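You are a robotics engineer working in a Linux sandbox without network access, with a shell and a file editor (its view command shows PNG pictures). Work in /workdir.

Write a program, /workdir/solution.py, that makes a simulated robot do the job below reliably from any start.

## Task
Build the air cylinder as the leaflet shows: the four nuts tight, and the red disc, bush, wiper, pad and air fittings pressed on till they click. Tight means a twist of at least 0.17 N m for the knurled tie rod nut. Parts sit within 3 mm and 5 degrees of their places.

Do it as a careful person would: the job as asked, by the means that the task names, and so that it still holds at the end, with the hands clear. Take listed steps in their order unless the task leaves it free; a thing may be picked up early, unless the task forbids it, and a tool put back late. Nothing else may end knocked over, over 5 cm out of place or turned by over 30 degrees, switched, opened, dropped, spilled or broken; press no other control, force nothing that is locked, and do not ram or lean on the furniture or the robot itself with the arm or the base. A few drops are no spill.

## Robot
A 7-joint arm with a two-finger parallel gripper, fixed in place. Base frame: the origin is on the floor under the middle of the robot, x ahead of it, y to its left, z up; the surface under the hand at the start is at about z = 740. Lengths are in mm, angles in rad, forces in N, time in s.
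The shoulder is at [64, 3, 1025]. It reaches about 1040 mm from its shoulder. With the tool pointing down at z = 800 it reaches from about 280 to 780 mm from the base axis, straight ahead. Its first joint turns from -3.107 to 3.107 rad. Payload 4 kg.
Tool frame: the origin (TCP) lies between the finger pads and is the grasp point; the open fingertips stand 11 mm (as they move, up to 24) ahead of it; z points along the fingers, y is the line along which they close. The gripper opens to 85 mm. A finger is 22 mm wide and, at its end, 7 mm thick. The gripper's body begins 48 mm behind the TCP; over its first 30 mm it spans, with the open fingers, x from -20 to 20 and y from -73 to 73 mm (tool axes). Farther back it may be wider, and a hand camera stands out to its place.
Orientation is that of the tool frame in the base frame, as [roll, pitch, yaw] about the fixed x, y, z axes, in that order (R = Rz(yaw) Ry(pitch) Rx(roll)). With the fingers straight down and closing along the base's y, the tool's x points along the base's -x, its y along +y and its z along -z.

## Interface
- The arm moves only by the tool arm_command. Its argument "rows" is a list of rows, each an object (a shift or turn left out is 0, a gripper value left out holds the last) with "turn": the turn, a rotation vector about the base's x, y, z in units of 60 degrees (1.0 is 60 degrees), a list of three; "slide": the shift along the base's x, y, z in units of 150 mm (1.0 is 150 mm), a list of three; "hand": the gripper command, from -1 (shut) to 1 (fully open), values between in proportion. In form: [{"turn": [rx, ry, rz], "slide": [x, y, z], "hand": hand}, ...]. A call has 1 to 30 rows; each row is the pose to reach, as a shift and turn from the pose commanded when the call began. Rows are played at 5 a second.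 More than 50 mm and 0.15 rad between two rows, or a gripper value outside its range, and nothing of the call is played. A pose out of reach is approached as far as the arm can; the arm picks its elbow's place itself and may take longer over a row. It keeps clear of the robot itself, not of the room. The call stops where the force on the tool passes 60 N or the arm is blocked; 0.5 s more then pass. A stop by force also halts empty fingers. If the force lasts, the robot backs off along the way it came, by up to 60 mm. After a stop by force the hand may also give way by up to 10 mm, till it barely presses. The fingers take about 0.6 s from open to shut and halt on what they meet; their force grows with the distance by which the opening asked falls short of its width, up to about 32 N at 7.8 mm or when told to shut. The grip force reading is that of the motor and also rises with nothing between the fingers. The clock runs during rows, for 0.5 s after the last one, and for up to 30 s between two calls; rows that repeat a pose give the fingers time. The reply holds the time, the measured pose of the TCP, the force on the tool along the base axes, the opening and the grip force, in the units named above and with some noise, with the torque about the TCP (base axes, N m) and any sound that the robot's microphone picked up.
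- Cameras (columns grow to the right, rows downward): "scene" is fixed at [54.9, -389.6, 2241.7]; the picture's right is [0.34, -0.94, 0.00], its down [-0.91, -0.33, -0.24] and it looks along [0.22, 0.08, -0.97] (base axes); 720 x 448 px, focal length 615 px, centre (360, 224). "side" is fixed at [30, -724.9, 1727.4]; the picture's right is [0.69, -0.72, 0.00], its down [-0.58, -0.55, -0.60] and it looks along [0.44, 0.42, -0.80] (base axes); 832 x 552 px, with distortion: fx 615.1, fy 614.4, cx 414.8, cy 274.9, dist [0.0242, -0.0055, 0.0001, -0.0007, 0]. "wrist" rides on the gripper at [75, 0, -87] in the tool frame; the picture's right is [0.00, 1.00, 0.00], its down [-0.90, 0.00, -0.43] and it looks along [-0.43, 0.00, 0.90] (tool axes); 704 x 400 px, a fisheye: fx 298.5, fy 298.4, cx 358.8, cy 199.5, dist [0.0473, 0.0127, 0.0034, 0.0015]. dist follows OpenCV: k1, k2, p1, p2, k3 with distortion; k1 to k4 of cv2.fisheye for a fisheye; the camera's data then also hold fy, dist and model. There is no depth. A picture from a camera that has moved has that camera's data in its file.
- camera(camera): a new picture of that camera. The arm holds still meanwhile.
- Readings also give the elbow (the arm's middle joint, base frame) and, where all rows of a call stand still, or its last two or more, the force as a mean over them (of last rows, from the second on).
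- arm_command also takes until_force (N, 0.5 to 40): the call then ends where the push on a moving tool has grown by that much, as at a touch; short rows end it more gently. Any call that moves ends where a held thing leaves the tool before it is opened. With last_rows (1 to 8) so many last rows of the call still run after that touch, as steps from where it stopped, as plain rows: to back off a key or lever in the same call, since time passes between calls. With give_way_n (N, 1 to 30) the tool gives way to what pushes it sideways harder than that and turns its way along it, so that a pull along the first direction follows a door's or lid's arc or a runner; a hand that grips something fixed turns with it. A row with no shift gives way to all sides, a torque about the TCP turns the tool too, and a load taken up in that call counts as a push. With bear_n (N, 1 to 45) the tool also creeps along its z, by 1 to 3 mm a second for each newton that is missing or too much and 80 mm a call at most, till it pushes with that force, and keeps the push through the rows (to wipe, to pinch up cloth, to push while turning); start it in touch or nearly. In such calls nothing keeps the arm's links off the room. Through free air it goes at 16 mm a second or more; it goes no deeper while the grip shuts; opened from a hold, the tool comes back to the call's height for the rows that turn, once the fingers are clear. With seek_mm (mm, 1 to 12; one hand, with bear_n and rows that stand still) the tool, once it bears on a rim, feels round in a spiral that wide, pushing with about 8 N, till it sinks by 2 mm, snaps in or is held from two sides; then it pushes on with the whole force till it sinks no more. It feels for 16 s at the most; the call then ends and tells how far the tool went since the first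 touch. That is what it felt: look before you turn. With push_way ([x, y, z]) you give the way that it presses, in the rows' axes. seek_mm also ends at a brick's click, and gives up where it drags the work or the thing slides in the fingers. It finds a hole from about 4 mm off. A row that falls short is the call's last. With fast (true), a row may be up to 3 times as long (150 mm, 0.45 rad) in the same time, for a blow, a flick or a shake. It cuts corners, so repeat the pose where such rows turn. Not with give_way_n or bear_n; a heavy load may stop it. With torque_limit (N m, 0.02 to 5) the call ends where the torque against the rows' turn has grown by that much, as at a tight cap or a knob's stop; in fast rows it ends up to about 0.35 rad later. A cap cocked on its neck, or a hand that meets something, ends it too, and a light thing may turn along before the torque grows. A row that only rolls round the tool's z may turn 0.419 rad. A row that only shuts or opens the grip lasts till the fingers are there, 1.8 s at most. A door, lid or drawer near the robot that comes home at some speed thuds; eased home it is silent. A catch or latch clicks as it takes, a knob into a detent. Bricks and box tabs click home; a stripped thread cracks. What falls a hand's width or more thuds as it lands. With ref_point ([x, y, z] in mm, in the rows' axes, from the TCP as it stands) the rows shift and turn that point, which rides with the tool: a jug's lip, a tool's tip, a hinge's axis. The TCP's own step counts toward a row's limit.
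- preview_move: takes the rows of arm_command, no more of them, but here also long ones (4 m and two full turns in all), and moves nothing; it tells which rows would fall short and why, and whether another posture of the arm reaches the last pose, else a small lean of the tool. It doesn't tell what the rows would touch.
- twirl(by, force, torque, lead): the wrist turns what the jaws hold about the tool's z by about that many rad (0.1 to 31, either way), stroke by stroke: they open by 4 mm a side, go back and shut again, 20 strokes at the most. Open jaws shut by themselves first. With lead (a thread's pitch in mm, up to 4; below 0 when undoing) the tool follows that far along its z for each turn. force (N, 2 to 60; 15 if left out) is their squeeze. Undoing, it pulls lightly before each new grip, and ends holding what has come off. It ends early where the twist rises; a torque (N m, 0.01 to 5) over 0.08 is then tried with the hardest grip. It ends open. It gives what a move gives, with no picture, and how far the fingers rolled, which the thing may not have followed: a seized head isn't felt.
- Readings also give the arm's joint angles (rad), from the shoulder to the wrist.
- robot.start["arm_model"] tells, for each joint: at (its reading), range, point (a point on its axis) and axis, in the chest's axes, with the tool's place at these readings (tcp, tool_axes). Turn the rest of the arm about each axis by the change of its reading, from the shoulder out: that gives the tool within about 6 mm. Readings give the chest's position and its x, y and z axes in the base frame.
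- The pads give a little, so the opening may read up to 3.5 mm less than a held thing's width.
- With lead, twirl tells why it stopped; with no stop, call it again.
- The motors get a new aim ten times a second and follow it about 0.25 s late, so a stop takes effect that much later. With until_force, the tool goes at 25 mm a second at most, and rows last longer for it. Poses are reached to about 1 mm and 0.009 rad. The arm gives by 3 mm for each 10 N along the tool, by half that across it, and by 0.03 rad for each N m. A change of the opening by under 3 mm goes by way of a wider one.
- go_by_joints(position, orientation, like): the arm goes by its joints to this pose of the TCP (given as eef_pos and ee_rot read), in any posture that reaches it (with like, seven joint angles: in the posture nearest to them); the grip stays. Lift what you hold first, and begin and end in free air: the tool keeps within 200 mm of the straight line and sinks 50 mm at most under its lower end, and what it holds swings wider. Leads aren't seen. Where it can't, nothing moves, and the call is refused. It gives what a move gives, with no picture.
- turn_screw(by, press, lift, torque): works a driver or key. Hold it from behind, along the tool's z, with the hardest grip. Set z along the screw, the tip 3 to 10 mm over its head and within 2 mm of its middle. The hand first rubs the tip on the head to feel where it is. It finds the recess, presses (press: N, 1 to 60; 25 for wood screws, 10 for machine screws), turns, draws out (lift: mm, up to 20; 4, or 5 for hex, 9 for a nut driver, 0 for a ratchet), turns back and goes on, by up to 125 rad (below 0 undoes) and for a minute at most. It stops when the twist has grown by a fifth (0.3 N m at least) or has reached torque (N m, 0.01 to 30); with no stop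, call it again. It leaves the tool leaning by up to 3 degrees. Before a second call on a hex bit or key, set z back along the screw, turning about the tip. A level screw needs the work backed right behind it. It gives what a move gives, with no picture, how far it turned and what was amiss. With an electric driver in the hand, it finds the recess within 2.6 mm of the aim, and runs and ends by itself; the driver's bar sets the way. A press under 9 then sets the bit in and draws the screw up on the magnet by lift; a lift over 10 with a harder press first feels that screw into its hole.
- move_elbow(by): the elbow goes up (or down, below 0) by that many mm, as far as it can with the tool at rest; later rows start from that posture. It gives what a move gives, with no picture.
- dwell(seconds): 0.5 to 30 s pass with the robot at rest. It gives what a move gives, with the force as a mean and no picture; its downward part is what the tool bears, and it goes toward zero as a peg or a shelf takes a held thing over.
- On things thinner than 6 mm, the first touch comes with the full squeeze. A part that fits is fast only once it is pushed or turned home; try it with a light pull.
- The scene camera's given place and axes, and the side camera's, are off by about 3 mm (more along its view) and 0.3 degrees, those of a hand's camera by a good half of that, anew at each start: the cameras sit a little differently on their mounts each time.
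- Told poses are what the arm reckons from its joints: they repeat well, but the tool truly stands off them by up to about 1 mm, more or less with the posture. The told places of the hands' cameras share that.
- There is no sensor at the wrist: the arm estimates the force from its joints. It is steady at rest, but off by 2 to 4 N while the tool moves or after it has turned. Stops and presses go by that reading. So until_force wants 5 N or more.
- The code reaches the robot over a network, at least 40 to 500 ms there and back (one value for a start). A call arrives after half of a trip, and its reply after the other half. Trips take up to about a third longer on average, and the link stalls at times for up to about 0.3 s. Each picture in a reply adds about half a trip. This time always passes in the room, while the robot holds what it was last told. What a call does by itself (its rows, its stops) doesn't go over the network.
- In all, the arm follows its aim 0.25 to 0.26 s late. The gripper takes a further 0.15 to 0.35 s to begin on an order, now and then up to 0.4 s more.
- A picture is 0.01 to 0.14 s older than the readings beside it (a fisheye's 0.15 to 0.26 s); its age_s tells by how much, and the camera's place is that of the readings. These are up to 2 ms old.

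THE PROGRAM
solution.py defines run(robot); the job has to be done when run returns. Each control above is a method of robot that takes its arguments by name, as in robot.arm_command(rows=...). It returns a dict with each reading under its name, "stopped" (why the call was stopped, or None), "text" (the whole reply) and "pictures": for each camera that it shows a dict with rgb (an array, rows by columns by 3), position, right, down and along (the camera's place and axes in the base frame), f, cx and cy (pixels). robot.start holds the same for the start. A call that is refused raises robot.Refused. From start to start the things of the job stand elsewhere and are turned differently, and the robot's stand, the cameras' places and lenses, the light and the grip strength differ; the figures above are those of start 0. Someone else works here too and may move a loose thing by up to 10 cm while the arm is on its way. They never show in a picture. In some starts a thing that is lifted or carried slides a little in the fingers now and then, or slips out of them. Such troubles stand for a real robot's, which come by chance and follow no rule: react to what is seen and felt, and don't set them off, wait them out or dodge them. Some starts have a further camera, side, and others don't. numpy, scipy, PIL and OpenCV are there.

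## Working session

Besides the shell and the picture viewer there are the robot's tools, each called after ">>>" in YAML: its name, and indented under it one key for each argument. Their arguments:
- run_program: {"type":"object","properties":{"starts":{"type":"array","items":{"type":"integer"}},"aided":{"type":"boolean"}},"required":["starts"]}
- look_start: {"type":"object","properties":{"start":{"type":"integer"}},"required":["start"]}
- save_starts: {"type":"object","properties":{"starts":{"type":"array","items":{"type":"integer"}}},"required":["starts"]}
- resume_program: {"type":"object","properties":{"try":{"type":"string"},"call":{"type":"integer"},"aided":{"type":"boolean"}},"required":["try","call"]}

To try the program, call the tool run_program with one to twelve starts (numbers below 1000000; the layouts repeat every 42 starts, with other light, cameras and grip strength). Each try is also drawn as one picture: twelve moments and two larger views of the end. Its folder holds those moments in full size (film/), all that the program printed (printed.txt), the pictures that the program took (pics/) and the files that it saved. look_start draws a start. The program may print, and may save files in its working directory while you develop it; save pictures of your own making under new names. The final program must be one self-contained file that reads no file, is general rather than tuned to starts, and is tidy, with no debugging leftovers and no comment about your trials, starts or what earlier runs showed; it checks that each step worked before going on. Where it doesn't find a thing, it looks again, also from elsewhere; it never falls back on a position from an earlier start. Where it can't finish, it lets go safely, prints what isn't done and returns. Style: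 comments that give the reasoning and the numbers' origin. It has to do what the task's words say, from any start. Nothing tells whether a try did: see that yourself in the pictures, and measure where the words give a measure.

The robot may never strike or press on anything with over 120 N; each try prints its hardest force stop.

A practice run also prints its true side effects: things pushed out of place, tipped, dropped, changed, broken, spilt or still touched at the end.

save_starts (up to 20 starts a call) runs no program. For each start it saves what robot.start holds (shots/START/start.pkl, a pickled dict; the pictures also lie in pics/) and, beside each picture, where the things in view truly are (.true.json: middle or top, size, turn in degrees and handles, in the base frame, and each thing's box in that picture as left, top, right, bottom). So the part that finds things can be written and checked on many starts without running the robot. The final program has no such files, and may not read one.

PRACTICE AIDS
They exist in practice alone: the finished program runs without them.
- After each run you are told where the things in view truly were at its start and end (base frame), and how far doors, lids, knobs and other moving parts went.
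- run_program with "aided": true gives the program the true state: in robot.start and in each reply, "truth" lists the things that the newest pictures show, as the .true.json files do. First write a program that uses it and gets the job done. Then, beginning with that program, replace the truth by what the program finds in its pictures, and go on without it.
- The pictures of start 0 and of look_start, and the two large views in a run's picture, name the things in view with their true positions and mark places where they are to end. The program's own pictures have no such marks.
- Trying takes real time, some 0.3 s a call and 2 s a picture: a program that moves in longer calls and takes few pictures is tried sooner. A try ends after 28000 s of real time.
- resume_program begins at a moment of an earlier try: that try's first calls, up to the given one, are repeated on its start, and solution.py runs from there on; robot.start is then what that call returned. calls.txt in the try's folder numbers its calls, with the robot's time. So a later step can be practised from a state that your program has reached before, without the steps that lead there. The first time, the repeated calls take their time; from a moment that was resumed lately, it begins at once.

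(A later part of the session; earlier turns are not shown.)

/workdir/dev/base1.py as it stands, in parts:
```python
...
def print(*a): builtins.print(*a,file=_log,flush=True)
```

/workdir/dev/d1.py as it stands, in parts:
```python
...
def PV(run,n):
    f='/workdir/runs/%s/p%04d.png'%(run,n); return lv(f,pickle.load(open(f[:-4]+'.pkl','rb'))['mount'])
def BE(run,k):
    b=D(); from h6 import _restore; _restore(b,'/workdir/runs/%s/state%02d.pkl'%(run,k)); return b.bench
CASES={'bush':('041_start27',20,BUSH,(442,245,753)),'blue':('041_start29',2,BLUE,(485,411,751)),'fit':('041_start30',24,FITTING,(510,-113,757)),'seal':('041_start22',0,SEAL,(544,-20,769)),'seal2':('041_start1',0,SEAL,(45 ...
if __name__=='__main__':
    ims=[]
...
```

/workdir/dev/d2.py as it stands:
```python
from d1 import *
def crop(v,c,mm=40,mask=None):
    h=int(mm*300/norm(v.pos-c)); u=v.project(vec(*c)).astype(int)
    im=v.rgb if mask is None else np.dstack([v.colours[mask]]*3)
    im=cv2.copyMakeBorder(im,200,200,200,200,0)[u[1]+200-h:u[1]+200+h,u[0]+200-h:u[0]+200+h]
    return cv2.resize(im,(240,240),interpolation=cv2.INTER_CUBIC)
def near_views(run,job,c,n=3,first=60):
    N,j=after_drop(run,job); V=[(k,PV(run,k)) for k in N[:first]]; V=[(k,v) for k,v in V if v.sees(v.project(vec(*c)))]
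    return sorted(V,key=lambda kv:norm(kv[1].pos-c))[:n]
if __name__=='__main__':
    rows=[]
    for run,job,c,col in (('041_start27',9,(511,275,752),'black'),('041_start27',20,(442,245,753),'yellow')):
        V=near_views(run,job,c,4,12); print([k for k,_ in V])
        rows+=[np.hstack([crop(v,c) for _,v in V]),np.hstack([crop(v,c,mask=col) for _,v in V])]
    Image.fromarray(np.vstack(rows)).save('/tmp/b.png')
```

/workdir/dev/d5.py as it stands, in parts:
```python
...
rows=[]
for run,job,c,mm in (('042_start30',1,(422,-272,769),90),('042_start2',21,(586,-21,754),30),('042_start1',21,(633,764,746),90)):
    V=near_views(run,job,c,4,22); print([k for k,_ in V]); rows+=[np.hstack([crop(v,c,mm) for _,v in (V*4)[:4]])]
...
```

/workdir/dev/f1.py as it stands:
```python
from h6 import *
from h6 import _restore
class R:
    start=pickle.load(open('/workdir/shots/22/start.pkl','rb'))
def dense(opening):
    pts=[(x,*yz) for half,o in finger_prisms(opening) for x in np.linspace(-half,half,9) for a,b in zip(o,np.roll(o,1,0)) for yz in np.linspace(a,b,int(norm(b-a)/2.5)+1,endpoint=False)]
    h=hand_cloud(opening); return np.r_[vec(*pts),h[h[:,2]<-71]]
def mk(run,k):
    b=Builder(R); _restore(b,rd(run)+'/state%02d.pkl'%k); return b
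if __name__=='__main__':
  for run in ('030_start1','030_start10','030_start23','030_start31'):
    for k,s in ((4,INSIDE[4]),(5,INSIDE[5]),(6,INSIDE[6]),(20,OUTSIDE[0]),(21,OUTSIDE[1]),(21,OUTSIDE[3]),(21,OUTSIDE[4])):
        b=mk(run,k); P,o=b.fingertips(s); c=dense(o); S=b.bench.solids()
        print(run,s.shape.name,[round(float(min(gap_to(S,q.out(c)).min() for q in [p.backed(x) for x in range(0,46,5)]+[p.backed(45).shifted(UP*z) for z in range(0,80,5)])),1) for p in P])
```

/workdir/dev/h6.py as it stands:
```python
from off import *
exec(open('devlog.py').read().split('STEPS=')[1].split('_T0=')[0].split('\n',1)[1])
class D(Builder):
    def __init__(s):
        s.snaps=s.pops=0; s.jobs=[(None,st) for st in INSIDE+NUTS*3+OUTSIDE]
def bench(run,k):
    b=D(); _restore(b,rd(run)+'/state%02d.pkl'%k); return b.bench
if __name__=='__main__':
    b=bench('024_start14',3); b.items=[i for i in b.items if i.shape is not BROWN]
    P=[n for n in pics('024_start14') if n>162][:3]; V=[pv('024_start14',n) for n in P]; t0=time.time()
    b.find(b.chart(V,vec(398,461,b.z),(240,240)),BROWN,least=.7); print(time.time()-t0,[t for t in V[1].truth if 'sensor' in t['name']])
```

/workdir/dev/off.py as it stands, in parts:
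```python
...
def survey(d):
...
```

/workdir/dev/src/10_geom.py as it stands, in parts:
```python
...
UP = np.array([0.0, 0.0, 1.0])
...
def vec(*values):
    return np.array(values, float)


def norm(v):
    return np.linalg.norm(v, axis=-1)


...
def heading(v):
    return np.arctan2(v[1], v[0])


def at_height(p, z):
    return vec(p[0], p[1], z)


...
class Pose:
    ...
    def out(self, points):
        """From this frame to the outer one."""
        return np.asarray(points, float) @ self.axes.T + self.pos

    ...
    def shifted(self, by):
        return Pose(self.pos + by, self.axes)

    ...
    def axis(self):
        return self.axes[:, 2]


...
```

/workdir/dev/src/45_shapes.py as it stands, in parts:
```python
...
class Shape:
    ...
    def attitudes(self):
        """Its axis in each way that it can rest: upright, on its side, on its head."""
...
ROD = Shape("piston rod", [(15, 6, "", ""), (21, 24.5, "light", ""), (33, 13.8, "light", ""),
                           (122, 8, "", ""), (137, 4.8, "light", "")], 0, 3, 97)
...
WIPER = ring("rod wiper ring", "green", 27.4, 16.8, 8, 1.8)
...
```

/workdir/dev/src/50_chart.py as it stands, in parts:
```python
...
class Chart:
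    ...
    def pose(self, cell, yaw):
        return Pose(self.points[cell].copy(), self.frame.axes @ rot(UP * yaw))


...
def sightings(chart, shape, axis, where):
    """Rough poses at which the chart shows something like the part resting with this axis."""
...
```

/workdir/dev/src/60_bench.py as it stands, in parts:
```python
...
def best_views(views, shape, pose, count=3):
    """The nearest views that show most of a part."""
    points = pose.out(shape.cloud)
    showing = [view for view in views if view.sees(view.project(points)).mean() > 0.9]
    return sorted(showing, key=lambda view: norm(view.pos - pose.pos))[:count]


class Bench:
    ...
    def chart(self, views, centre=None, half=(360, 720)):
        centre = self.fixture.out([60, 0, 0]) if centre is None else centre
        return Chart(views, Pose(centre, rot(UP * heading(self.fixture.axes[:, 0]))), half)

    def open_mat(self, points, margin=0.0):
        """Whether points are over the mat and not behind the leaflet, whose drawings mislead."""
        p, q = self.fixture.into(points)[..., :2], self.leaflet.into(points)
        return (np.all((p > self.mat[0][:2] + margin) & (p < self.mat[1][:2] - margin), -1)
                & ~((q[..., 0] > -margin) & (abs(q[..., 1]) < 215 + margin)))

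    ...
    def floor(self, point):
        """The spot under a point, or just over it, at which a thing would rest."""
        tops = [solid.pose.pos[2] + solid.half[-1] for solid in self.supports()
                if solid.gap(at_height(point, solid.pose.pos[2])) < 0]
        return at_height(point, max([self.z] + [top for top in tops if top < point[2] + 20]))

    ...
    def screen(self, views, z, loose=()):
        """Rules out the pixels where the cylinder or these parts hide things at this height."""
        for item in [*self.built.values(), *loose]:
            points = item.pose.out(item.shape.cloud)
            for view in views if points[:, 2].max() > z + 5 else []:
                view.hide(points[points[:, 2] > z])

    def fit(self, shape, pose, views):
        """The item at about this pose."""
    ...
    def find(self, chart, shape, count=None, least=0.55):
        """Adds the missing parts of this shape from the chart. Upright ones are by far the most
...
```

```bash
cd /workdir/dev; cat > d7.py <<'E'
from d1 import *
import off
def trial(shape,run,job,ns,c,first=True):
    b=BE(run,job); b.first_items=list(b.items); b.items=[i for i in b.items if i.shape is not shape or (shape.count>1 and norm(i.middle-c)>400)]; V=[PV(run,n) for n in ns]; b.screen(V,b.z,b.items)
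    b.first_views=survey(run)[0]
    t=time.time(); F=b.find(b.chart(V,at_height(c,b.z),(240,240)),shape,1,0.7)
    print(run,shape.name,'%.0fs'%(time.time()-t),'%.2f e%s t%3d'%(F[0].score,(F[0].middle-c).round(1),np.degrees(np.arccos(F[0].pose.axis[2]))) if F else '-')
if __name__=='__main__':
    trial(ROD,'042_start30',1,[71,73,75],vec(422,-272,769))
    trial(WIPER,'042_start2',21,[767,769,771],vec(586,-21,754))
E
(python d7.py > /tmp/d7.txt 2>&1 &  python det.py x > /tmp/det.txt 2>&1 & python r2.py > /tmp/r2.txt 2>&1 & wait); cat /tmp/d7.txt /tmp/det.txt; tail -40 /tmp/r2.txt | cut -c1-220
```

```text
   find piston rod 0.31/0.15@402,-309,68,0 0.31/0.15@453,-205,90,0 0.28/0.10@480,-234,54,86
042_start30 piston rod 9s -
   find rod wiper ring 1.04/0.94@585,-20,13,90 0.26/0.15@591,-13,4,0
042_start2 rod wiper ring 3s 0.94 e[-0.1  0.5 -0.5] t 90
0 (13+34s) 17 
2 (6+19s) 17 
3 (7+40s) 17 
4 (7+18s) 17 piston rod e=[ 0.6 -2.9  0.8] tilt 99/99 s=0.49
5 (7+31s) 17 
7 (10+18s) 17 barrel seal e=[ 3.9 -2.3  1. ] tilt 0/7 s=0.76
10 (9+21s) 17 
11 (12+37s) 17 piston rod e=[-2.1  0.7  0.8] tilt 99/99 s=0.49; tie rod nut e=[0.1 3.2 1. ] tilt 90/0 s=0.56
13 (9+26s) 17 
14 (9+23s) 17 
23 (9+29s) 17 
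31 (8+39s) 17 
038_start0 ['rod c1.6 m1.0', 'ring c0.0 m0.1', 'head c0.0 m0.1', 'ring c0.0 m0.1', 'pad c0.0 m0.1']
038_start11 ['rod c0.0 m1.0', 'nut c0.0 m0.1', 'nut c0.0 m0.1', 'nut c0.0 m0.6']
038_start14 ['seal c0.4 m0.1', 'seal c0.0 m0.1', 'ring c0.0 m0.2', 'nut c0.0 m0.4']
038_start2 ['barrel c0.0 m0.3']
038_start3 ['seal c0.0 m0.1', 'ring c0.5 m0.2', 'head c0.0 m0.1', 'nut c0.0 m0.1']
038_start31 ['seal c0.0 m0.1', 'ring c0.0 m0.2', 'head c0.0 m0.1']
038_start4 ['rod c0.0 m1.0', 'ring c0.0 m0.4', 'barrel c0.0 m0.1']
038_start5 ['nut c0.0 m0.1', 'pad c0.0 m0.1']
039_start12 ['ring c0.0 m0.1', 'barrel c0.0 m0.1', 'head c0.0 m0.1', 'bush c0.0 m0.1']
039_start13 ['ring c0.0 m0.1', 'barrel c0.0 m0.1', 'head c0.0 m0.1']
039_start17 ['head c0.0 m0.1', 'nut c0.0 m0.1', 'pad c0.0 m0.1']
039_start18 ['nut c0.0 m0.1']
039_start4 ['rod c0.0 m1.0', 'ring c0.0 m0.4', 'barrel c0.0 m0.1']
039_start6 ['ring c0.0 m0.2', 'head c0.0 m0.1', 'bush c0.0 m0.1']
039_start7 ['barrel c0.0 m0.2']
039_start8 ['ring c1.6 m0.1', 'head c0.0 m0.1', 'pad c0.0 m0.1']
039_start9 ['ring c0.0 m0.1', 'barrel c0.0 m0.1', 'head c0.0 m0.1']
040_start11 ['rod c0.0 m1.0', 'nut c0.0 m0.1', 'nut c0.0 m0.1', 'nut c0.0 m0.5']
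040_start15 []
040_start16 ['head c0.0 m0.1']
040_start19 ['seal c0.0 m0.1', 'ring c0.0 m0.1', 'head c0.0 m0.1', 'nut c0.0 m0.1']
040_start20 ['bush c0.0 m0.1']
040_start21 ['ring c0.0 m0.1', 'head c0.0 m0.1', 'pad c0.0 m0.1']
040_start24 ['ring c0.0 m0.2', 'barrel c0.0 m0.1', 'head c0.0 m0.1']
040_start25 ['head c0.0 m0.1', 'nut c0.0 m0.1']
040_start26 ['ring c0.0 m0.1', 'bush c0.0 m0.1']
040_start8 ['ring c1.6 m0.1', 'head c0.0 m0.1', 'pad c0.0 m0.1']
041_start1 ['ring c0.0 m0.1']
041_start2 ['barrel c0.0 m0.3']
041_start22 []
041_start27 ['ring c0.0 m0.1', 'head c0.0 m0.1', 'nut c0.0 m1.6', 'pad c0.0 m0.1']
041_start28 []
041_start29 ['ring c0.0 m0.1', 'head c0.0 m0.1']
041_start30 ['head c0.0 m0.1']
041_start5 ['nut c0.0 m0.1', 'pad c0.0 m0.1']
{0: 1.4, 2: 0.8, 3: 0.7, 4: 0.8, 6: 0.1, 8: 0, 9: 0, 10: 0, 11: 0, 12: 0, 15: 0, 16: 0, 5: 0.5, 13: 0.0, 14: 0, 1: 0} 520.2542746067047
```

```bash
cd /workdir/dev; cat > d8.py <<'E'
from d2 import *
run='042_start30'; c=vec(422,-272,769)
V=[PV(run,n) for n in (71,73,75)]
print([t for t in V[0].truth if 'piston rod' in t['name']])
Image.fromarray(np.vstack([np.hstack([crop(v,c,95) for v in V]),np.hstack([crop(v,c,95,'light') for v in V])])).resize((1080,720)).save('/tmp/b.png')
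E
python d8.py
```

```text
[{'name': 'piston rod', 'centre': [422.0, -272.0, 769.0], 'size': [49.0, 49.0, 137.0], 'yaw': 88.0, 'tilt': 85, 'foot_top_z': [738.0, 800.0]}]
```

View /tmp/b.png

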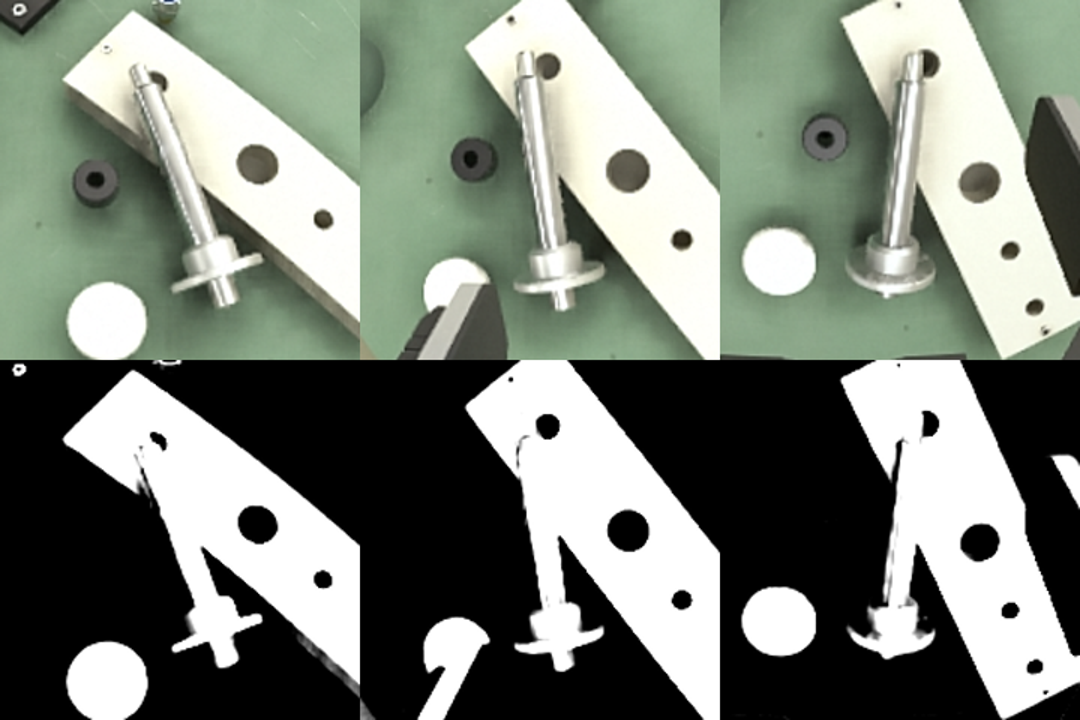

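```bash
cd /workdir/dev; cat > d8.py <<'E'
from d2 import *
run='042_start30'; c=vec(422,-272,769)
V=[PV(run,n) for n in (71,73,75)]; b=BE(run,1); b.items=[i for i in b.items if i.shape is not ROD]; b.screen(V,b.z,b.items)
ch=b.chart(V,at_height(c,b.z),(240,240))
for s,p in sightings(ch,ROD,ROD.attitudes()[1],b.open_mat(ch.points))[:8]:
    m=p.out(UP*68); sp=b.floor(p.out(UP*ROD.balance)); p=p.shifted(UP*(sp-ch.frame.pos)); vs=best_views(V,ROD,p)
    it=b.fit(ROD,p,vs) if vs else None
    print('%.2f'%s,m,np.degrees(heading(p.axis)).round(),sp[2],len(vs),it and (it.middle,it.score,np.degrees(np.arccos(it.pose.axis[2]))))
print(ROD.balance)
E
python d8.py
```

```text
0.43 [ 482.03 -246.57  756.49] 90.0 761.6441294311068 2 (array([ 482.02, -249.16,  778.41]), np.float64(0.10631679210000985), np.float64(98.99976175650649))
0.43 [ 482.04 -234.57  756.49] 90.0 761.6441294311068 2 (array([ 480.85, -234.95,  793.82]), np.float64(0.09800846099853516), np.float64(86.81803311203464))
0.43 [ 481.92 -342.57  756.49] 90.0 761.6441294311068 2 (array([ 481.59, -345.05,  778.41]), np.float64(0.13061674805574638), np.float64(99.00043863157549))
0.43 [ 481.9  -355.58  756.49] -90.0 761.6441294311068 2 (array([ 481.57, -360.08,  783.72]), np.float64(0.10570635550162372), np.float64(94.07853579397653))
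0.41 [ 437.92 -342.51  756.49] 90.0 761.6441294311068 2 (array([ 439.67, -343.23,  778.41]), np.float64(0.16662064933220777), np.float64(98.9985482610703))
0.39 [ 481.93 -327.58  756.49] -90.0 761.6441294311068 2 (array([ 481.96, -333.85,  783.84]), np.float64(0.16966974103933555), np.float64(98.07973299527016))
0.39 [ 481.97 -300.57  756.49] 90.0 761.6441294311068 2 (array([ 481.4 , -296.48,  783.65]), np.float64(0.12467743040205122), np.float64(92.56746274544875))
0.38 [ 481.98 -284.57  756.49] 90.0 761.6441294311068 2 (array([ 483.86, -281.37,  783.65]), np.float64(0.13457424649686525), np.float64(92.31871714305528))
49.46711280856053
```

```bash
cd /workdir/dev; ./mk; df -h /workdir | tail -1; du -sh /workdir/runs; free -m
```

```text
/dev/vda        252G  8.4G   73G  11% /
6.9G	/workdir/runs
               total        used        free      shared  buff/cache   available
Mem:            3984         376        3492          13         374        3608
Swap:              0           0           0
```

>>> run_program:
  starts: [27,28,29,30,0,4,11,14,16,23]
  aided: true

```text
start 27: the program ran to its end; ended at 1229 s after 559 calls; force stops 0; side effects: none; picture: runs/043_start27/film.png
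truly, at the start (base frame, mm): barrel seal middle [366.0, 588.0, 750.0], turned -38.0 degrees; piston rod middle [412.0, 235.0, 808.0], turned -164.0 degrees; piston seal middle [287.0, 632.0, 750.0], turned -53.0 degrees; sensor ring middle [346.0, 698.0, 743.0], turned -41.0 degrees; cushion ring middle [217.0, 512.0, 743.0], turned -69.0 degrees; cylinder barrel middle [651.0, 322.0, 772.0], turned 10.0 degrees; cylinder head middle [759.0, 209.0, 758.0], turned -120.0 degrees; retaining disc middle [311.0, 502.0, 752.0], turned -45.0 degrees; knurled tie rod nut middle [288.0, 397.0, 751.0], turned -14.0 degrees; knurled tie rod nut middle [454.0, 613.0, 751.0], turned 147.0 degrees; knurled tie rod nut middle [570.0, 109.0, 751.0], turned 87.0 degrees; knurled tie rod nut middle [463.0, 177.0, 751.0], turned -125.0 degrees; rod bush middle [529.0, 166.0, 752.0], turned 166.0 degrees; rod wiper ring middle [165.0, 624.0, 749.0], turned -29.0 degrees; pressure pad middle [178.0, 723.0, 752.0], turned -90.0 degrees; air fitting middle [339.0, 333.0, 755.0], turned 19.0 degrees
truly, at the end (base frame, mm): barrel seal middle [466.0, 396.0, 774.0], turned -37.0 degrees; piston rod middle [466.0, 396.0, 836.0], turned -164.0 degrees; piston seal middle [466.0, 396.0, 792.0], turned -96.0 degrees; sensor ring middle [466.0, 396.0, 799.0], turned -11.0 degrees; cushion ring middle [466.0, 396.0, 813.0], turned -23.0 degrees; cylinder barrel middle [466.0, 396.0, 808.0], turned 11.0 degrees; cylinder head middle [477.0, 385.0, 852.0], turned -45.0 degrees; retaining disc middle [466.0, 396.0, 806.0], turned -45.0 degrees; knurled tie rod nut middle [467.0, 438.0, 869.0], turned -34.0 degrees; knurled tie rod nut middle [424.0, 396.0, 869.0], turned 138.0 degrees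; knurled tie rod nut middle [509.0, 396.0, 869.0], turned 63.0 degrees; knurled tie rod nut middle [467.0, 354.0, 869.0], turned -141.0 degrees; rod bush middle [466.0, 396.0, 866.0], turned 166.0 degrees; rod wiper ring middle [466.0, 396.0, 882.0], turned -118.0 degrees; pressure pad middle [466.0, 396.0, 903.0], turned -148.0 degrees; air fitting middle [507.0, 355.0, 863.0], turned 18.0 degrees

start 28: the program ran to its end; ended at 1315 s after 557 calls; force stops 0; side effects: none; picture: runs/043_start28/film.png
truly, at the start (base frame, mm): barrel seal middle [570.0, 235.0, 750.0], turned -90.0 degrees; piston rod middle [471.0, -47.0, 808.0], turned 123.0 degrees; piston seal middle [545.0, 328.0, 749.0], turned -76.0 degrees; sensor ring middle [495.0, 442.0, 747.0], turned -92.0 degrees; cushion ring middle [401.0, 201.0, 743.0], turned -112.0 degrees; cylinder barrel middle [375.0, -9.0, 772.0], turned 147.0 degrees; cylinder head middle [706.0, -263.0, 758.0], turned 170.0 degrees; retaining disc middle [475.0, 235.0, 752.0], turned -90.0 degrees; knurled tie rod nut middle [332.0, 194.0, 751.0], turned 139.0 degrees; knurled tie rod nut middle [583.0, 175.0, 751.0], turned 156.0 degrees; knurled tie rod nut middle [407.0, 358.0, 751.0], turned 167.0 degrees; knurled tie rod nut middle [605.0, 123.0, 751.0], turned -71.0 degrees; rod bush middle [369.0, -225.0, 752.0], turned -137.0 degrees; rod wiper ring middle [481.0, 320.0, 752.0], turned -90.0 degrees; pressure pad middle [345.0, 334.0, 752.0], turned 12.0 degrees; air fitting middle [505.0, -254.0, 755.0], turned 59.0 degrees
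truly, at the end (base frame, mm): barrel seal middle [510.0, 50.0, 774.0], turned -90.0 degrees; piston rod middle [510.0, 50.0, 835.0], turned 83.0 degrees; piston seal middle [510.0, 50.0, 792.0], turned 151.0 degrees; sensor ring middle [510.0, 50.0, 799.0], turned -142.0 degrees; cushion ring middle [510.0, 50.0, 813.0], turned -159.0 degrees; cylinder barrel middle [510.0, 50.0, 808.0], turned 146.0 degrees; cylinder head middle [510.0, 35.0, 852.0], turned -91.0 degrees; retaining disc middle [510.0, 50.0, 806.0], turned -74.0 degrees; knurled tie rod nut middle [540.0, 20.0, 869.0], turned 118.0 degrees; knurled tie rod nut middle [480.0, 20.0, 869.0], turned 126.0 degrees; knurled tie rod nut middle [480.0, 80.0, 869.0], turned 148.0 degrees; knurled tie rod nut middle [540.0, 80.0, 869.0], turned -109.0 degrees; rod bush middle [510.0, 50.0, 866.0], turned -135.0 degrees; rod wiper ring middle [510.0, 50.0, 882.0], turned -91.0 degrees; pressure pad middle [510.0, 50.0, 903.0], turned 11.0 degrees; air fitting middle [510.0, 108.0, 778.0], turned -31.0 degrees

start 29: the program ran to its end; ended at 1225 s after 527 calls; force stops 0; side effects: none; picture: runs/043_start29/film.png
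truly, at the start (base frame, mm): barrel seal middle [447.0, 535.0, 742.0], turned -53.0 degrees; piston rod middle [603.0, 348.0, 808.0], turned 47.0 degrees; piston seal middle [393.0, 611.0, 744.0], turned -27.0 degrees; sensor ring middle [350.0, 685.0, 743.0], turned -31.0 degrees; cushion ring middle [257.0, 500.0, 751.0], turned -44.0 degrees; cylinder barrel middle [512.0, 457.0, 772.0], turned 175.0 degrees; cylinder head middle [824.0, 178.0, 758.0], turned 48.0 degrees; retaining disc middle [314.0, 431.0, 752.0], turned -49.0 degrees; knurled tie rod nut middle [268.0, 310.0, 751.0], turned 173.0 degrees; knurled tie rod nut middle [589.0, 272.0, 751.0], turned 16.0 degrees; knurled tie rod nut middle [545.0, 46.0, 751.0], turned -158.0 degrees; knurled tie rod nut middle [613.0, 211.0, 751.0], turned -179.0 degrees; rod bush middle [323.0, 297.0, 752.0], turned -132.0 degrees; rod wiper ring middle [217.0, 463.0, 744.0], turned -53.0 degrees; pressure pad middle [203.0, 388.0, 752.0], turned 141.0 degrees; air fitting middle [486.0, 112.0, 755.0], turned 77.0 degrees
truly, at the end (base frame, mm): barrel seal middle [466.0, 325.0, 774.0], turned -53.0 degrees; piston rod middle [467.0, 325.0, 835.0], turned 46.0 degrees; piston seal middle [467.0, 326.0, 792.0], turned -26.0 degrees; sensor ring middle [467.0, 325.0, 799.0], turned -17.0 degrees; cushion ring middle [467.0, 325.0, 813.0], turned -90.0 degrees; cylinder barrel middle [466.0, 325.0, 808.0], turned 174.0 degrees; cylinder head middle [477.0, 314.0, 852.0], turned -46.0 degrees; retaining disc middle [467.0, 325.0, 806.0], turned -49.0 degrees; knurled tie rod nut middle [467.0, 283.0, 869.0], turned 159.0 degrees; knurled tie rod nut middle [467.0, 368.0, 869.0], turned 20.0 degrees; knurled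 tie rod nut middle [424.0, 325.0, 869.0], turned -166.0 degrees; knurled tie rod nut middle [509.0, 325.0, 869.0], turned 172.0 degrees; rod bush middle [466.0, 325.0, 866.0], turned -119.0 degrees; rod wiper ring middle [466.0, 325.0, 882.0], turned -114.0 degrees; pressure pad middle [467.0, 325.0, 903.0], turned 145.0 degrees; air fitting middle [426.0, 366.0, 778.0], turned -176.0 degrees

start 30: the program ran to its end; ended at 1570 s after 584 calls; force stops 0; side effects: none; picture: runs/043_start30/film.png
truly, at the start (base frame, mm): barrel seal middle [631.0, 58.0, 742.0], turned -87.0 degrees; piston rod middle [367.0, -364.0, 808.0], turned 83.0 degrees; piston seal middle [550.0, 265.0, 750.0], turned -93.0 degrees; sensor ring middle [657.0, 250.0, 743.0], turned -112.0 degrees; cushion ring middle [407.0, 99.0, 743.0], turned -56.0 degrees; cylinder barrel middle [354.0, -134.0, 772.0], turned 97.0 degrees; cylinder head middle [709.0, -373.0, 758.0], turned 52.0 degrees; retaining disc middle [474.0, 136.0, 752.0], turned -97.0 degrees; knurled tie rod nut middle [384.0, 189.0, 751.0], turned -166.0 degrees; knurled tie rod nut middle [599.0, -205.0, 751.0], turned -129.0 degrees; knurled tie rod nut middle [620.0, -126.0, 751.0], turned 100.0 degrees; knurled tie rod nut middle [396.0, -236.0, 751.0], turned 93.0 degrees; rod bush middle [596.0, -467.0, 752.0], turned 164.0 degrees; rod wiper ring middle [423.0, 315.0, 744.0], turned -66.0 degrees; pressure pad middle [343.0, -289.0, 752.0], turned -77.0 degrees; air fitting middle [511.0, -192.0, 755.0], turned 112.0 degrees
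truly, at the end (base frame, mm): barrel seal middle [510.0, -49.0, 774.0], turned -87.0 degrees; piston rod middle [510.0, -49.0, 835.0], turned 83.0 degrees; piston seal middle [510.0, -50.0, 792.0], turned -143.0 degrees; sensor ring middle [510.0, -50.0, 799.0], turned -107.0 degrees; cushion ring middle [510.0, -49.0, 813.0], turned -107.0 degrees; cylinder barrel middle [510.0, -50.0, 808.0], turned 98.0 degrees; cylinder head middle [510.0, -64.0, 852.0], turned -90.0 degrees; retaining disc middle [510.0, -49.0, 806.0], turned -98.0 degrees; knurled tie rod nut middle [480.0, -20.0, 869.0], turned -173.0 degrees; knurled tie rod nut middle [480.0, -80.0, 869.0], turned -147.0 degrees; knurled tie rod nut middle [540.0, -20.0, 869.0], turned 20.0 degrees; knurled tie rod nut middle [540.0, -80.0, 869.0], turned 81.0 degrees; rod bush middle [510.0, -49.0, 866.0], turned 178.0 degrees; rod wiper ring middle [510.0, -49.0, 882.0], turned -67.0 degrees; pressure pad middle [510.0, -49.0, 903.0], turned -78.0 degrees; air fitting middle [510.0, 8.0, 778.0], turned -158.0 degrees

start 0: the program ran to its end; ended at 1327 s after 593 calls; force stops 0; side effects: none; picture: runs/043_start0/film.png
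truly, at the start (base frame, mm): barrel seal middle [516.0, -38.0, 747.0], turned -99.0 degrees; piston rod middle [268.0, -316.0, 756.0], turned 75.0 degrees; piston seal middle [521.0, 56.0, 752.0], turned -94.0 degrees; sensor ring middle [627.0, 125.0, 743.0], turned -98.0 degrees; cushion ring middle [299.0, 27.0, 743.0], turned -77.0 degrees; cylinder barrel middle [582.0, -301.0, 772.0], turned 68.0 degrees; cylinder head middle [667.0, -541.0, 758.0], turned -14.0 degrees; retaining disc middle [430.0, -15.0, 752.0], turned -93.0 degrees; knurled tie rod nut middle [289.0, -271.0, 751.0], turned 58.0 degrees; knurled tie rod nut middle [591.0, -208.0, 751.0], turned -5.0 degrees; knurled tie rod nut middle [331.0, -169.0, 751.0], turned 103.0 degrees; knurled tie rod nut middle [276.0, -496.0, 751.0], turned -140.0 degrees; rod bush middle [279.0, -355.0, 752.0], turned -71.0 degrees; rod wiper ring middle [331.0, 148.0, 744.0], turned -101.0 degrees; pressure pad middle [337.0, -39.0, 752.0], turned -15.0 degrees; air fitting middle [505.0, -355.0, 755.0], turned -68.0 degrees
truly, at the end (base frame, mm): barrel seal middle [460.0, -200.0, 774.0], turned -75.0 degrees; piston rod middle [460.0, -200.0, 835.0], turned 169.0 degrees; piston seal middle [460.0, -199.0, 792.0], turned -107.0 degrees; sensor ring middle [460.0, -200.0, 799.0], turned -102.0 degrees; cushion ring middle [460.0, -199.0, 813.0], turned -123.0 degrees; cylinder barrel middle [460.0, -199.0, 808.0], turned 68.0 degrees; cylinder head middle [460.0, -215.0, 852.0], turned -91.0 degrees; retaining disc middle [460.0, -200.0, 806.0], turned -102.0 degrees; knurled tie rod nut middle [490.0, -230.0, 869.0], turned 61.0 degrees; knurled tie rod nut middle [490.0, -170.0, 869.0], turned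 -30.0 degrees; knurled tie rod nut middle [430.0, -230.0, 869.0], turned 57.0 degrees; knurled tie rod nut middle [430.0, -170.0, 869.0], turned -132.0 degrees; rod bush middle [460.0, -200.0, 866.0], turned -43.0 degrees; rod wiper ring middle [460.0, -200.0, 882.0], turned -103.0 degrees; pressure pad middle [460.0, -200.0, 903.0], turned -34.0 degrees; air fitting middle [459.0, -258.0, 863.0], turned -54.0 degrees

start 4: the program ran to its end; ended at 1236 s after 551 calls; force stops 0; side effects: none; picture: runs/043_start4/film.png
truly, at the start (base frame, mm): barrel seal middle [467.0, 566.0, 742.0], turned -44.0 degrees; piston rod middle [467.0, 140.0, 756.0], turned -7.0 degrees; piston seal middle [271.0, 648.0, 750.0], turned -43.0 degrees; sensor ring middle [321.0, 770.0, 743.0], turned -68.0 degrees; cushion ring middle [176.0, 517.0, 743.0], turned -37.0 degrees; cylinder barrel middle [773.0, 131.0, 772.0], turned -6.0 degrees; cylinder head middle [714.0, 271.0, 758.0], turned -54.0 degrees; retaining disc middle [311.0, 502.0, 752.0], turned -45.0 degrees; knurled tie rod nut middle [384.0, 236.0, 751.0], turned 50.0 degrees; knurled tie rod nut middle [269.0, 334.0, 751.0], turned 175.0 degrees; knurled tie rod nut middle [329.0, 394.0, 751.0], turned -170.0 degrees; knurled tie rod nut middle [634.0, 337.0, 751.0], turned 142.0 degrees; rod bush middle [544.0, 103.0, 752.0], turned 164.0 degrees; rod wiper ring middle [225.0, 495.0, 744.0], turned -46.0 degrees; pressure pad middle [392.0, 467.0, 752.0], turned -87.0 degrees; air fitting middle [556.0, 334.0, 755.0], turned 168.0 degrees
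truly, at the end (base frame, mm): barrel seal middle [466.0, 396.0, 774.0], turned -28.0 degrees; piston rod middle [467.0, 396.0, 835.0], turned -34.0 degrees; piston seal middle [467.0, 396.0, 792.0], turned -78.0 degrees; sensor ring middle [467.0, 396.0, 799.0], turned -39.0 degrees; cushion ring middle [467.0, 396.0, 813.0], turned -26.0 degrees; cylinder barrel middle [467.0, 396.0, 808.0], turned -7.0 degrees; cylinder head middle [477.0, 386.0, 852.0], turned -45.0 degrees; retaining disc middle [467.0, 396.0, 806.0], turned -56.0 degrees; knurled tie rod nut middle [467.0, 354.0, 869.0], turned 33.0 degrees; knurled tie rod nut middle [509.0, 396.0, 869.0], turned 149.0 degrees; knurled tie rod nut middle [467.0, 438.0, 869.0], turned 143.0 degrees; knurled tie rod nut middle [424.0, 396.0, 869.0], turned 120.0 degrees; rod bush middle [466.0, 397.0, 866.0], turned 163.0 degrees; rod wiper ring middle [466.0, 397.0, 882.0], turned -46.0 degrees; pressure pad middle [467.0, 396.0, 903.0], turned -86.0 degrees; air fitting middle [507.0, 355.0, 863.0], turned -41.0 degrees

start 11: the program ran to its end; ended at 1981 s after 858 calls; force stops 0; side effects: none; picture: runs/043_start11/film.png
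truly, at the start (base frame, mm): barrel seal middle [474.0, -321.0, 747.0], turned -105.0 degrees; piston rod middle [190.0, -333.0, 756.0], turned -2.0 degrees; piston seal middle [563.0, -272.0, 750.0], turned -138.0 degrees; sensor ring middle [670.0, -249.0, 743.0], turned -157.0 degrees; cushion ring middle [440.0, -162.0, 743.0], turned -147.0 degrees; cylinder barrel middle [16.0, -499.0, 772.0], turned 110.0 degrees; cylinder head middle [164.0, -704.0, 758.0], turned -48.0 degrees; retaining disc middle [428.0, -241.0, 752.0], turned -139.0 degrees; knurled tie rod nut middle [223.0, -292.0, 751.0], turned 39.0 degrees; knurled tie rod nut middle [175.0, -264.0, 751.0], turned 94.0 degrees; knurled tie rod nut middle [206.0, -579.0, 751.0], turned -22.0 degrees; knurled tie rod nut middle [56.0, -718.0, 751.0], turned 7.0 degrees; rod bush middle [443.0, -415.0, 752.0], turned -124.0 degrees; rod wiper ring middle [523.0, -199.0, 744.0], turned -114.0 degrees; pressure pad middle [474.0, -76.0, 752.0], turned 17.0 degrees; air fitting middle [275.0, -454.0, 765.0], turned 137.0 degrees
truly, at the end (base frame, mm): barrel seal middle [325.0, -396.0, 774.0], turned -78.0 degrees; piston rod middle [325.0, -396.0, 836.0], turned -102.0 degrees; piston seal middle [325.0, -396.0, 792.0], turned 127.0 degrees; sensor ring middle [325.0, -396.0, 799.0], turned -153.0 degrees; cushion ring middle [325.0, -396.0, 813.0], turned 169.0 degrees; cylinder barrel middle [325.0, -396.0, 808.0], turned 110.0 degrees; cylinder head middle [315.0, -406.0, 852.0], turned -135.0 degrees; retaining disc middle [325.0, -396.0, 806.0], turned -137.0 degrees; knurled tie rod nut middle [368.0, -396.0, 869.0], turned 13.0 degrees; knurled tie rod nut middle [325.0, -354.0,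 869.0], turned 37.0 degrees; knurled tie rod nut middle [283.0, -396.0, 869.0], turned 2.0 degrees; knurled tie rod nut middle [325.0, -438.0, 869.0], turned 33.0 degrees; rod bush middle [325.0, -395.0, 866.0], turned -122.0 degrees; rod wiper ring middle [325.0, -395.0, 882.0], turned 151.0 degrees; pressure pad middle [325.0, -396.0, 903.0], turned -12.0 degrees; air fitting middle [284.0, -436.0, 864.0], turned -31.0 degrees

start 14: the program ran to its end; ended at 1770 s after 772 calls; force stops 0; side effects: cy nut3 on the floor; picture: runs/043_start14/film.png
truly, at the start (base frame, mm): barrel seal middle [379.0, 599.0, 748.0], turned -40.0 degrees; piston rod middle [310.0, 345.0, 808.0], turned 139.0 degrees; piston seal middle [342.0, 683.0, 744.0], turned -47.0 degrees; sensor ring middle [293.0, 738.0, 743.0], turned -58.0 degrees; cushion ring middle [246.0, 524.0, 743.0], turned -50.0 degrees; cylinder barrel middle [620.0, 403.0, 772.0], turned 118.0 degrees; cylinder head middle [693.0, 292.0, 758.0], turned -37.0 degrees; retaining disc middle [313.0, 496.0, 752.0], turned -46.0 degrees; knurled tie rod nut middle [221.0, 479.0, 751.0], turned -47.0 degrees; knurled tie rod nut middle [455.0, 155.0, 751.0], turned -22.0 degrees; knurled tie rod nut middle [385.0, 284.0, 751.0], turned 3.0 degrees; knurled tie rod nut middle [815.0, 357.0, 751.0], turned 74.0 degrees; rod bush middle [717.0, 73.0, 752.0], turned 25.0 degrees; rod wiper ring middle [226.0, 640.0, 744.0], turned -77.0 degrees; pressure pad middle [152.0, 507.0, 752.0], turned -166.0 degrees; air fitting middle [530.0, 321.0, 755.0], turned 119.0 degrees
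truly, at the end (base frame, mm): barrel seal middle [467.0, 396.0, 774.0], turned -38.0 degrees; piston rod middle [467.0, 396.0, 835.0], turned 138.0 degrees; piston seal middle [467.0, 396.0, 792.0], turned -47.0 degrees; sensor ring middle [467.0, 396.0, 799.0], turned -59.0 degrees; cushion ring middle [467.0, 396.0, 813.0], turned -53.0 degrees; cylinder barrel middle [467.0, 396.0, 808.0], turned 119.0 degrees; cylinder head middle [477.0, 386.0, 852.0], turned -45.0 degrees; retaining disc middle [467.0, 396.0, 806.0], turned -46.0 degrees; knurled tie rod nut middle [509.0, 396.0, 870.0], turned 71.0 degrees; knurled tie rod nut middle [467.0, 354.0, 870.0], turned 101.0 degrees; knurled tie rod nut middle [467.0, 438.0, 870.0], turned -170.0 degrees; knurled tie rod nut middle [22.0, 274.0, 12.0], turned 132.0 degrees; rod bush middle [717.0, 73.0, 752.0], turned 25.0 degrees; rod wiper ring middle [226.0, 640.0, 744.0], turned -77.0 degrees; pressure pad middle [152.0, 507.0, 752.0], turned -166.0 degrees; air fitting middle [530.0, 321.0, 755.0], turned 119.0 degrees
Stopped: the tie rod nut is nowhere to be seen.
Not done: fit tie rod nut (1), tighten tie rod nut (4), retighten tie rod nut (4), fit rod bush (1), fit rod wiper ring (1), fit pressure pad (1), fit air fitting (2).

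start 16: the program ran to its end; ended at 1344 s after 622 calls; force stops 0; side effects: none; picture: runs/043_start16/film.png
truly, at the start (base frame, mm): barrel seal middle [592.0, 47.0, 748.0], turned -91.0 degrees; piston rod middle [586.0, -114.0, 808.0], turned 109.0 degrees; piston seal middle [564.0, 143.0, 752.0], turned -108.0 degrees; sensor ring middle [611.0, 223.0, 743.0], turned -97.0 degrees; cushion ring middle [428.0, 105.0, 743.0], turned -82.0 degrees; cylinder barrel middle [315.0, -306.0, 772.0], turned -108.0 degrees; cylinder head middle [624.0, -471.0, 758.0], turned 110.0 degrees; retaining disc middle [475.0, 35.0, 752.0], turned -90.0 degrees; knurled tie rod nut middle [382.0, -131.0, 751.0], turned 140.0 degrees; knurled tie rod nut middle [350.0, -430.0, 751.0], turned 147.0 degrees; knurled tie rod nut middle [552.0, -303.0, 751.0], turned -60.0 degrees; knurled tie rod nut middle [533.0, -27.0, 751.0], turned -37.0 degrees; rod bush middle [615.0, -372.0, 752.0], turned -4.0 degrees; rod wiper ring middle [419.0, 186.0, 744.0], turned -71.0 degrees; pressure pad middle [493.0, 258.0, 752.0], turned 178.0 degrees; air fitting middle [399.0, -519.0, 755.0], turned -31.0 degrees
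truly, at the end (base frame, mm): barrel seal middle [510.0, -150.0, 774.0], turned -35.0 degrees; piston rod middle [510.0, -150.0, 835.0], turned 139.0 degrees; piston seal middle [510.0, -150.0, 792.0], turned -107.0 degrees; sensor ring middle [510.0, -150.0, 799.0], turned -130.0 degrees; cushion ring middle [510.0, -150.0, 813.0], turned -51.0 degrees; cylinder barrel middle [510.0, -149.0, 808.0], turned -107.0 degrees; cylinder head middle [510.0, -164.0, 852.0], turned -90.0 degrees; retaining disc middle [510.0, -150.0, 806.0], turned -96.0 degrees; knurled tie rod nut middle [480.0, -180.0, 869.0], turned 100.0 degrees; knurled tie rod nut middle [480.0, -120.0, 869.0], turned 146.0 degrees; knurled tie rod nut middle [540.0, -180.0, 869.0], turned -49.0 degrees; knurled tie rod nut middle [540.0, -120.0, 869.0], turned -104.0 degrees; rod bush middle [510.0, -149.0, 866.0], turned 24.0 degrees; rod wiper ring middle [510.0, -149.0, 882.0], turned -73.0 degrees; pressure pad middle [510.0, -149.0, 903.0], turned 177.0 degrees; air fitting middle [510.0, -92.0, 778.0], turned -33.0 degrees

start 23: the program ran to its end; ended at 1897 s after 804 calls; force stops 0; side effects: none; picture: runs/043_start23/film.png
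truly, at the start (base frame, mm): barrel seal middle [630.0, 41.0, 742.0], turned -103.0 degrees; piston rod middle [402.0, -276.0, 808.0], turned 46.0 degrees; piston seal middle [587.0, 155.0, 751.0], turned -87.0 degrees; sensor ring middle [663.0, 186.0, 743.0], turned -79.0 degrees; cushion ring middle [467.0, 167.0, 751.0], turned -59.0 degrees; cylinder barrel middle [384.0, -1.0, 772.0], turned -32.0 degrees; cylinder head middle [546.0, -447.0, 758.0], turned 88.0 degrees; retaining disc middle [474.0, 82.0, 752.0], turned -86.0 degrees; knurled tie rod nut middle [531.0, -228.0, 751.0], turned 156.0 degrees; knurled tie rod nut middle [318.0, -188.0, 751.0], turned 149.0 degrees; knurled tie rod nut middle [630.0, -202.0, 751.0], turned 75.0 degrees; knurled tie rod nut middle [599.0, -300.0, 751.0], turned 30.0 degrees; rod bush middle [378.0, -410.0, 752.0], turned 165.0 degrees; rod wiper ring middle [414.0, 251.0, 744.0], turned -101.0 degrees; pressure pad middle [356.0, 112.0, 752.0], turned -161.0 degrees; air fitting middle [628.0, -65.0, 747.0], turned 171.0 degrees
truly, at the end (base frame, mm): barrel seal middle [510.0, -100.0, 774.0], turned -127.0 degrees; piston rod middle [510.0, -99.0, 836.0], turned 46.0 degrees; piston seal middle [510.0, -100.0, 792.0], turned -134.0 degrees; sensor ring middle [510.0, -100.0, 799.0], turned -74.0 degrees; cushion ring middle [510.0, -99.0, 813.0], turned -107.0 degrees; cylinder barrel middle [510.0, -100.0, 808.0], turned -34.0 degrees; cylinder head middle [510.0, -114.0, 852.0], turned -90.0 degrees; retaining disc middle [510.0, -100.0, 806.0], turned -87.0 degrees; knurled tie rod nut middle [540.0, -70.0, 869.0], turned 132.0 degrees; knurled tie rod nut middle [540.0, -130.0, 869.0], turned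 143.0 degrees; knurled tie rod nut middle [480.0, -130.0, 869.0], turned 79.0 degrees; knurled tie rod nut middle [480.0, -70.0, 869.0], turned 25.0 degrees; rod bush middle [510.0, -99.0, 866.0], turned -179.0 degrees; rod wiper ring middle [510.0, -99.0, 882.0], turned -105.0 degrees; pressure pad middle [510.0, -99.0, 903.0], turned -162.0 degrees; air fitting middle [510.0, -42.0, 778.0], turned -89.0 degrees
```

```bash
cd /workdir/dev; ./sm 043; ./sl 043; cat sl lc
```

```text
043_start0 snaps 6 tight 4 1:hold1 22:[(stopped in row 12: the held thing left the tool)] 23:6pecks
043_start11 snaps 6 tight 4 0:hold2 0:[the barrel seal does not go in] 0:101pecks 1:[(stopped in row 9: the held thing left the tool)] 1:[(stopped in row 7: the held thing left the tool)] 1:hold1 2:5seen 9:[(stopped in row 1: the held thing left the tool)]
043_start14 snaps 1 tight 0 11:[the part slipped out of the fingers] 11:[no fitting grip was found on the tie rod nut] 11:[no fitting grip was found on the tie rod nut] 11:[the part slipped out of the fingers] 11:[(stopped in row 20: the held thing left the tool)] 11:thud, thud 11:[the tie rod nut is not where it was] 11:NOTE shove inf None 11:[the tie rod nut can't be reached]
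043_start16 snaps 6 tight 4 0:hold2 0:[the barrel seal does not go in] 0:83pecks 3:2seen
043_start23 snaps 7 tight 4 0:hold2 0:[the barrel seal does not go in] 0:164pecks 21:pop 21:[a part keeps springing loose] 23:hold2 23:thud 23:[the air fitting has fallen off] 23:2seen 23:4press 24:hold1
043_start27 snaps 6 tight 4 6:2seen
043_start28 snaps 6 tight 4 2:3seen 7:[(stopped in row 1: the held thing left the tool)] 22:hold1
043_start29 snaps 6 tight 4 23:5pecks
043_start30 snaps 6 tight 4 7:[the cylinder head is not where it was] 7:[the cylinder head has turned in the fingers] 7:[(stopped in row 1: the held thing left the tool)] 23:[the air fitting could not be got between the fingers]
043_start4 snaps 6 tight 4 0:[the part slipped out of the fingers] 0:2seen 3:2seen
043_start0 22 fit pressure pad -> [-73.4 394.1] foot -13.0 tilt 70
043_start11 1 fit piston rod -> [-34.5 313.2] foot -16.0 tilt 95
043_start11 1 fit piston rod -> [-36.7 318.2] foot -15.0 tilt 95
043_start11 9 fit tie rod nut -> [ 45.4 -213. ] foot 0.0 tilt 0
043_start14 11 fit tie rod nut -> [-221. 118.5] foot 0.0 tilt 180
043_start14 11 fit tie rod nut -> [-119.9 225.3] foot 0.0 tilt 180
043_start14 11 fit tie rod nut -> [-401.3 228. ] foot -741.0 tilt 90
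043_start28 7 fit cylinder head -> [ 86.7 -262.5] foot 0.0 tilt 0
043_start30 7 fit cylinder head -> [-103.8 -449.7] foot 0.0 tilt 0
043_start4 0 fit barrel seal -> [-0.6 1.1] foot 32.0 tilt 0
#!/usr/bin/env python
import sys,glob,re
for d in sum([sorted(glob.glob('/workdir/runs/%s*'%a)) for a in sys.argv[1:]],[]):
    try: L=open(d+'/log.txt').read().split('\n')
    except OSError: continue
    for i,l in enumerate(L):
        if l.startswith('JOB'): job=' '.join(l.split(' after')[0].split()[1:])
        if l.startswith('SETBACK') and ('left the tool' in l or 'slipped' in l):
            a='\n'.join(L[i:]).split('HELD')[0].split('JOB')[0]; h=re.findall(r'TRUTH .*? fix (.*) yaw',a)
            print(d.split('/')[-1],job,'->',re.sub(' +',' ',h[-1]) if h else '?')
#!/bin/bash
# compact log section: ./lc RUN 'from' 'to'
./lf "$1" "$2" "$3" | awk '/TRUTH/{t=$0;next} /recheck|hold|seen/{print t; print; next} /until=|SETBACK|HELD|DROP|find|NOTE|JOB|GIVEUP|heard|stopped/{print}' | sed 's/moved \[[^]]*\]//; s/stopped in row/stop/; s/tie rod nut/nut/' | cut -c1-130
```

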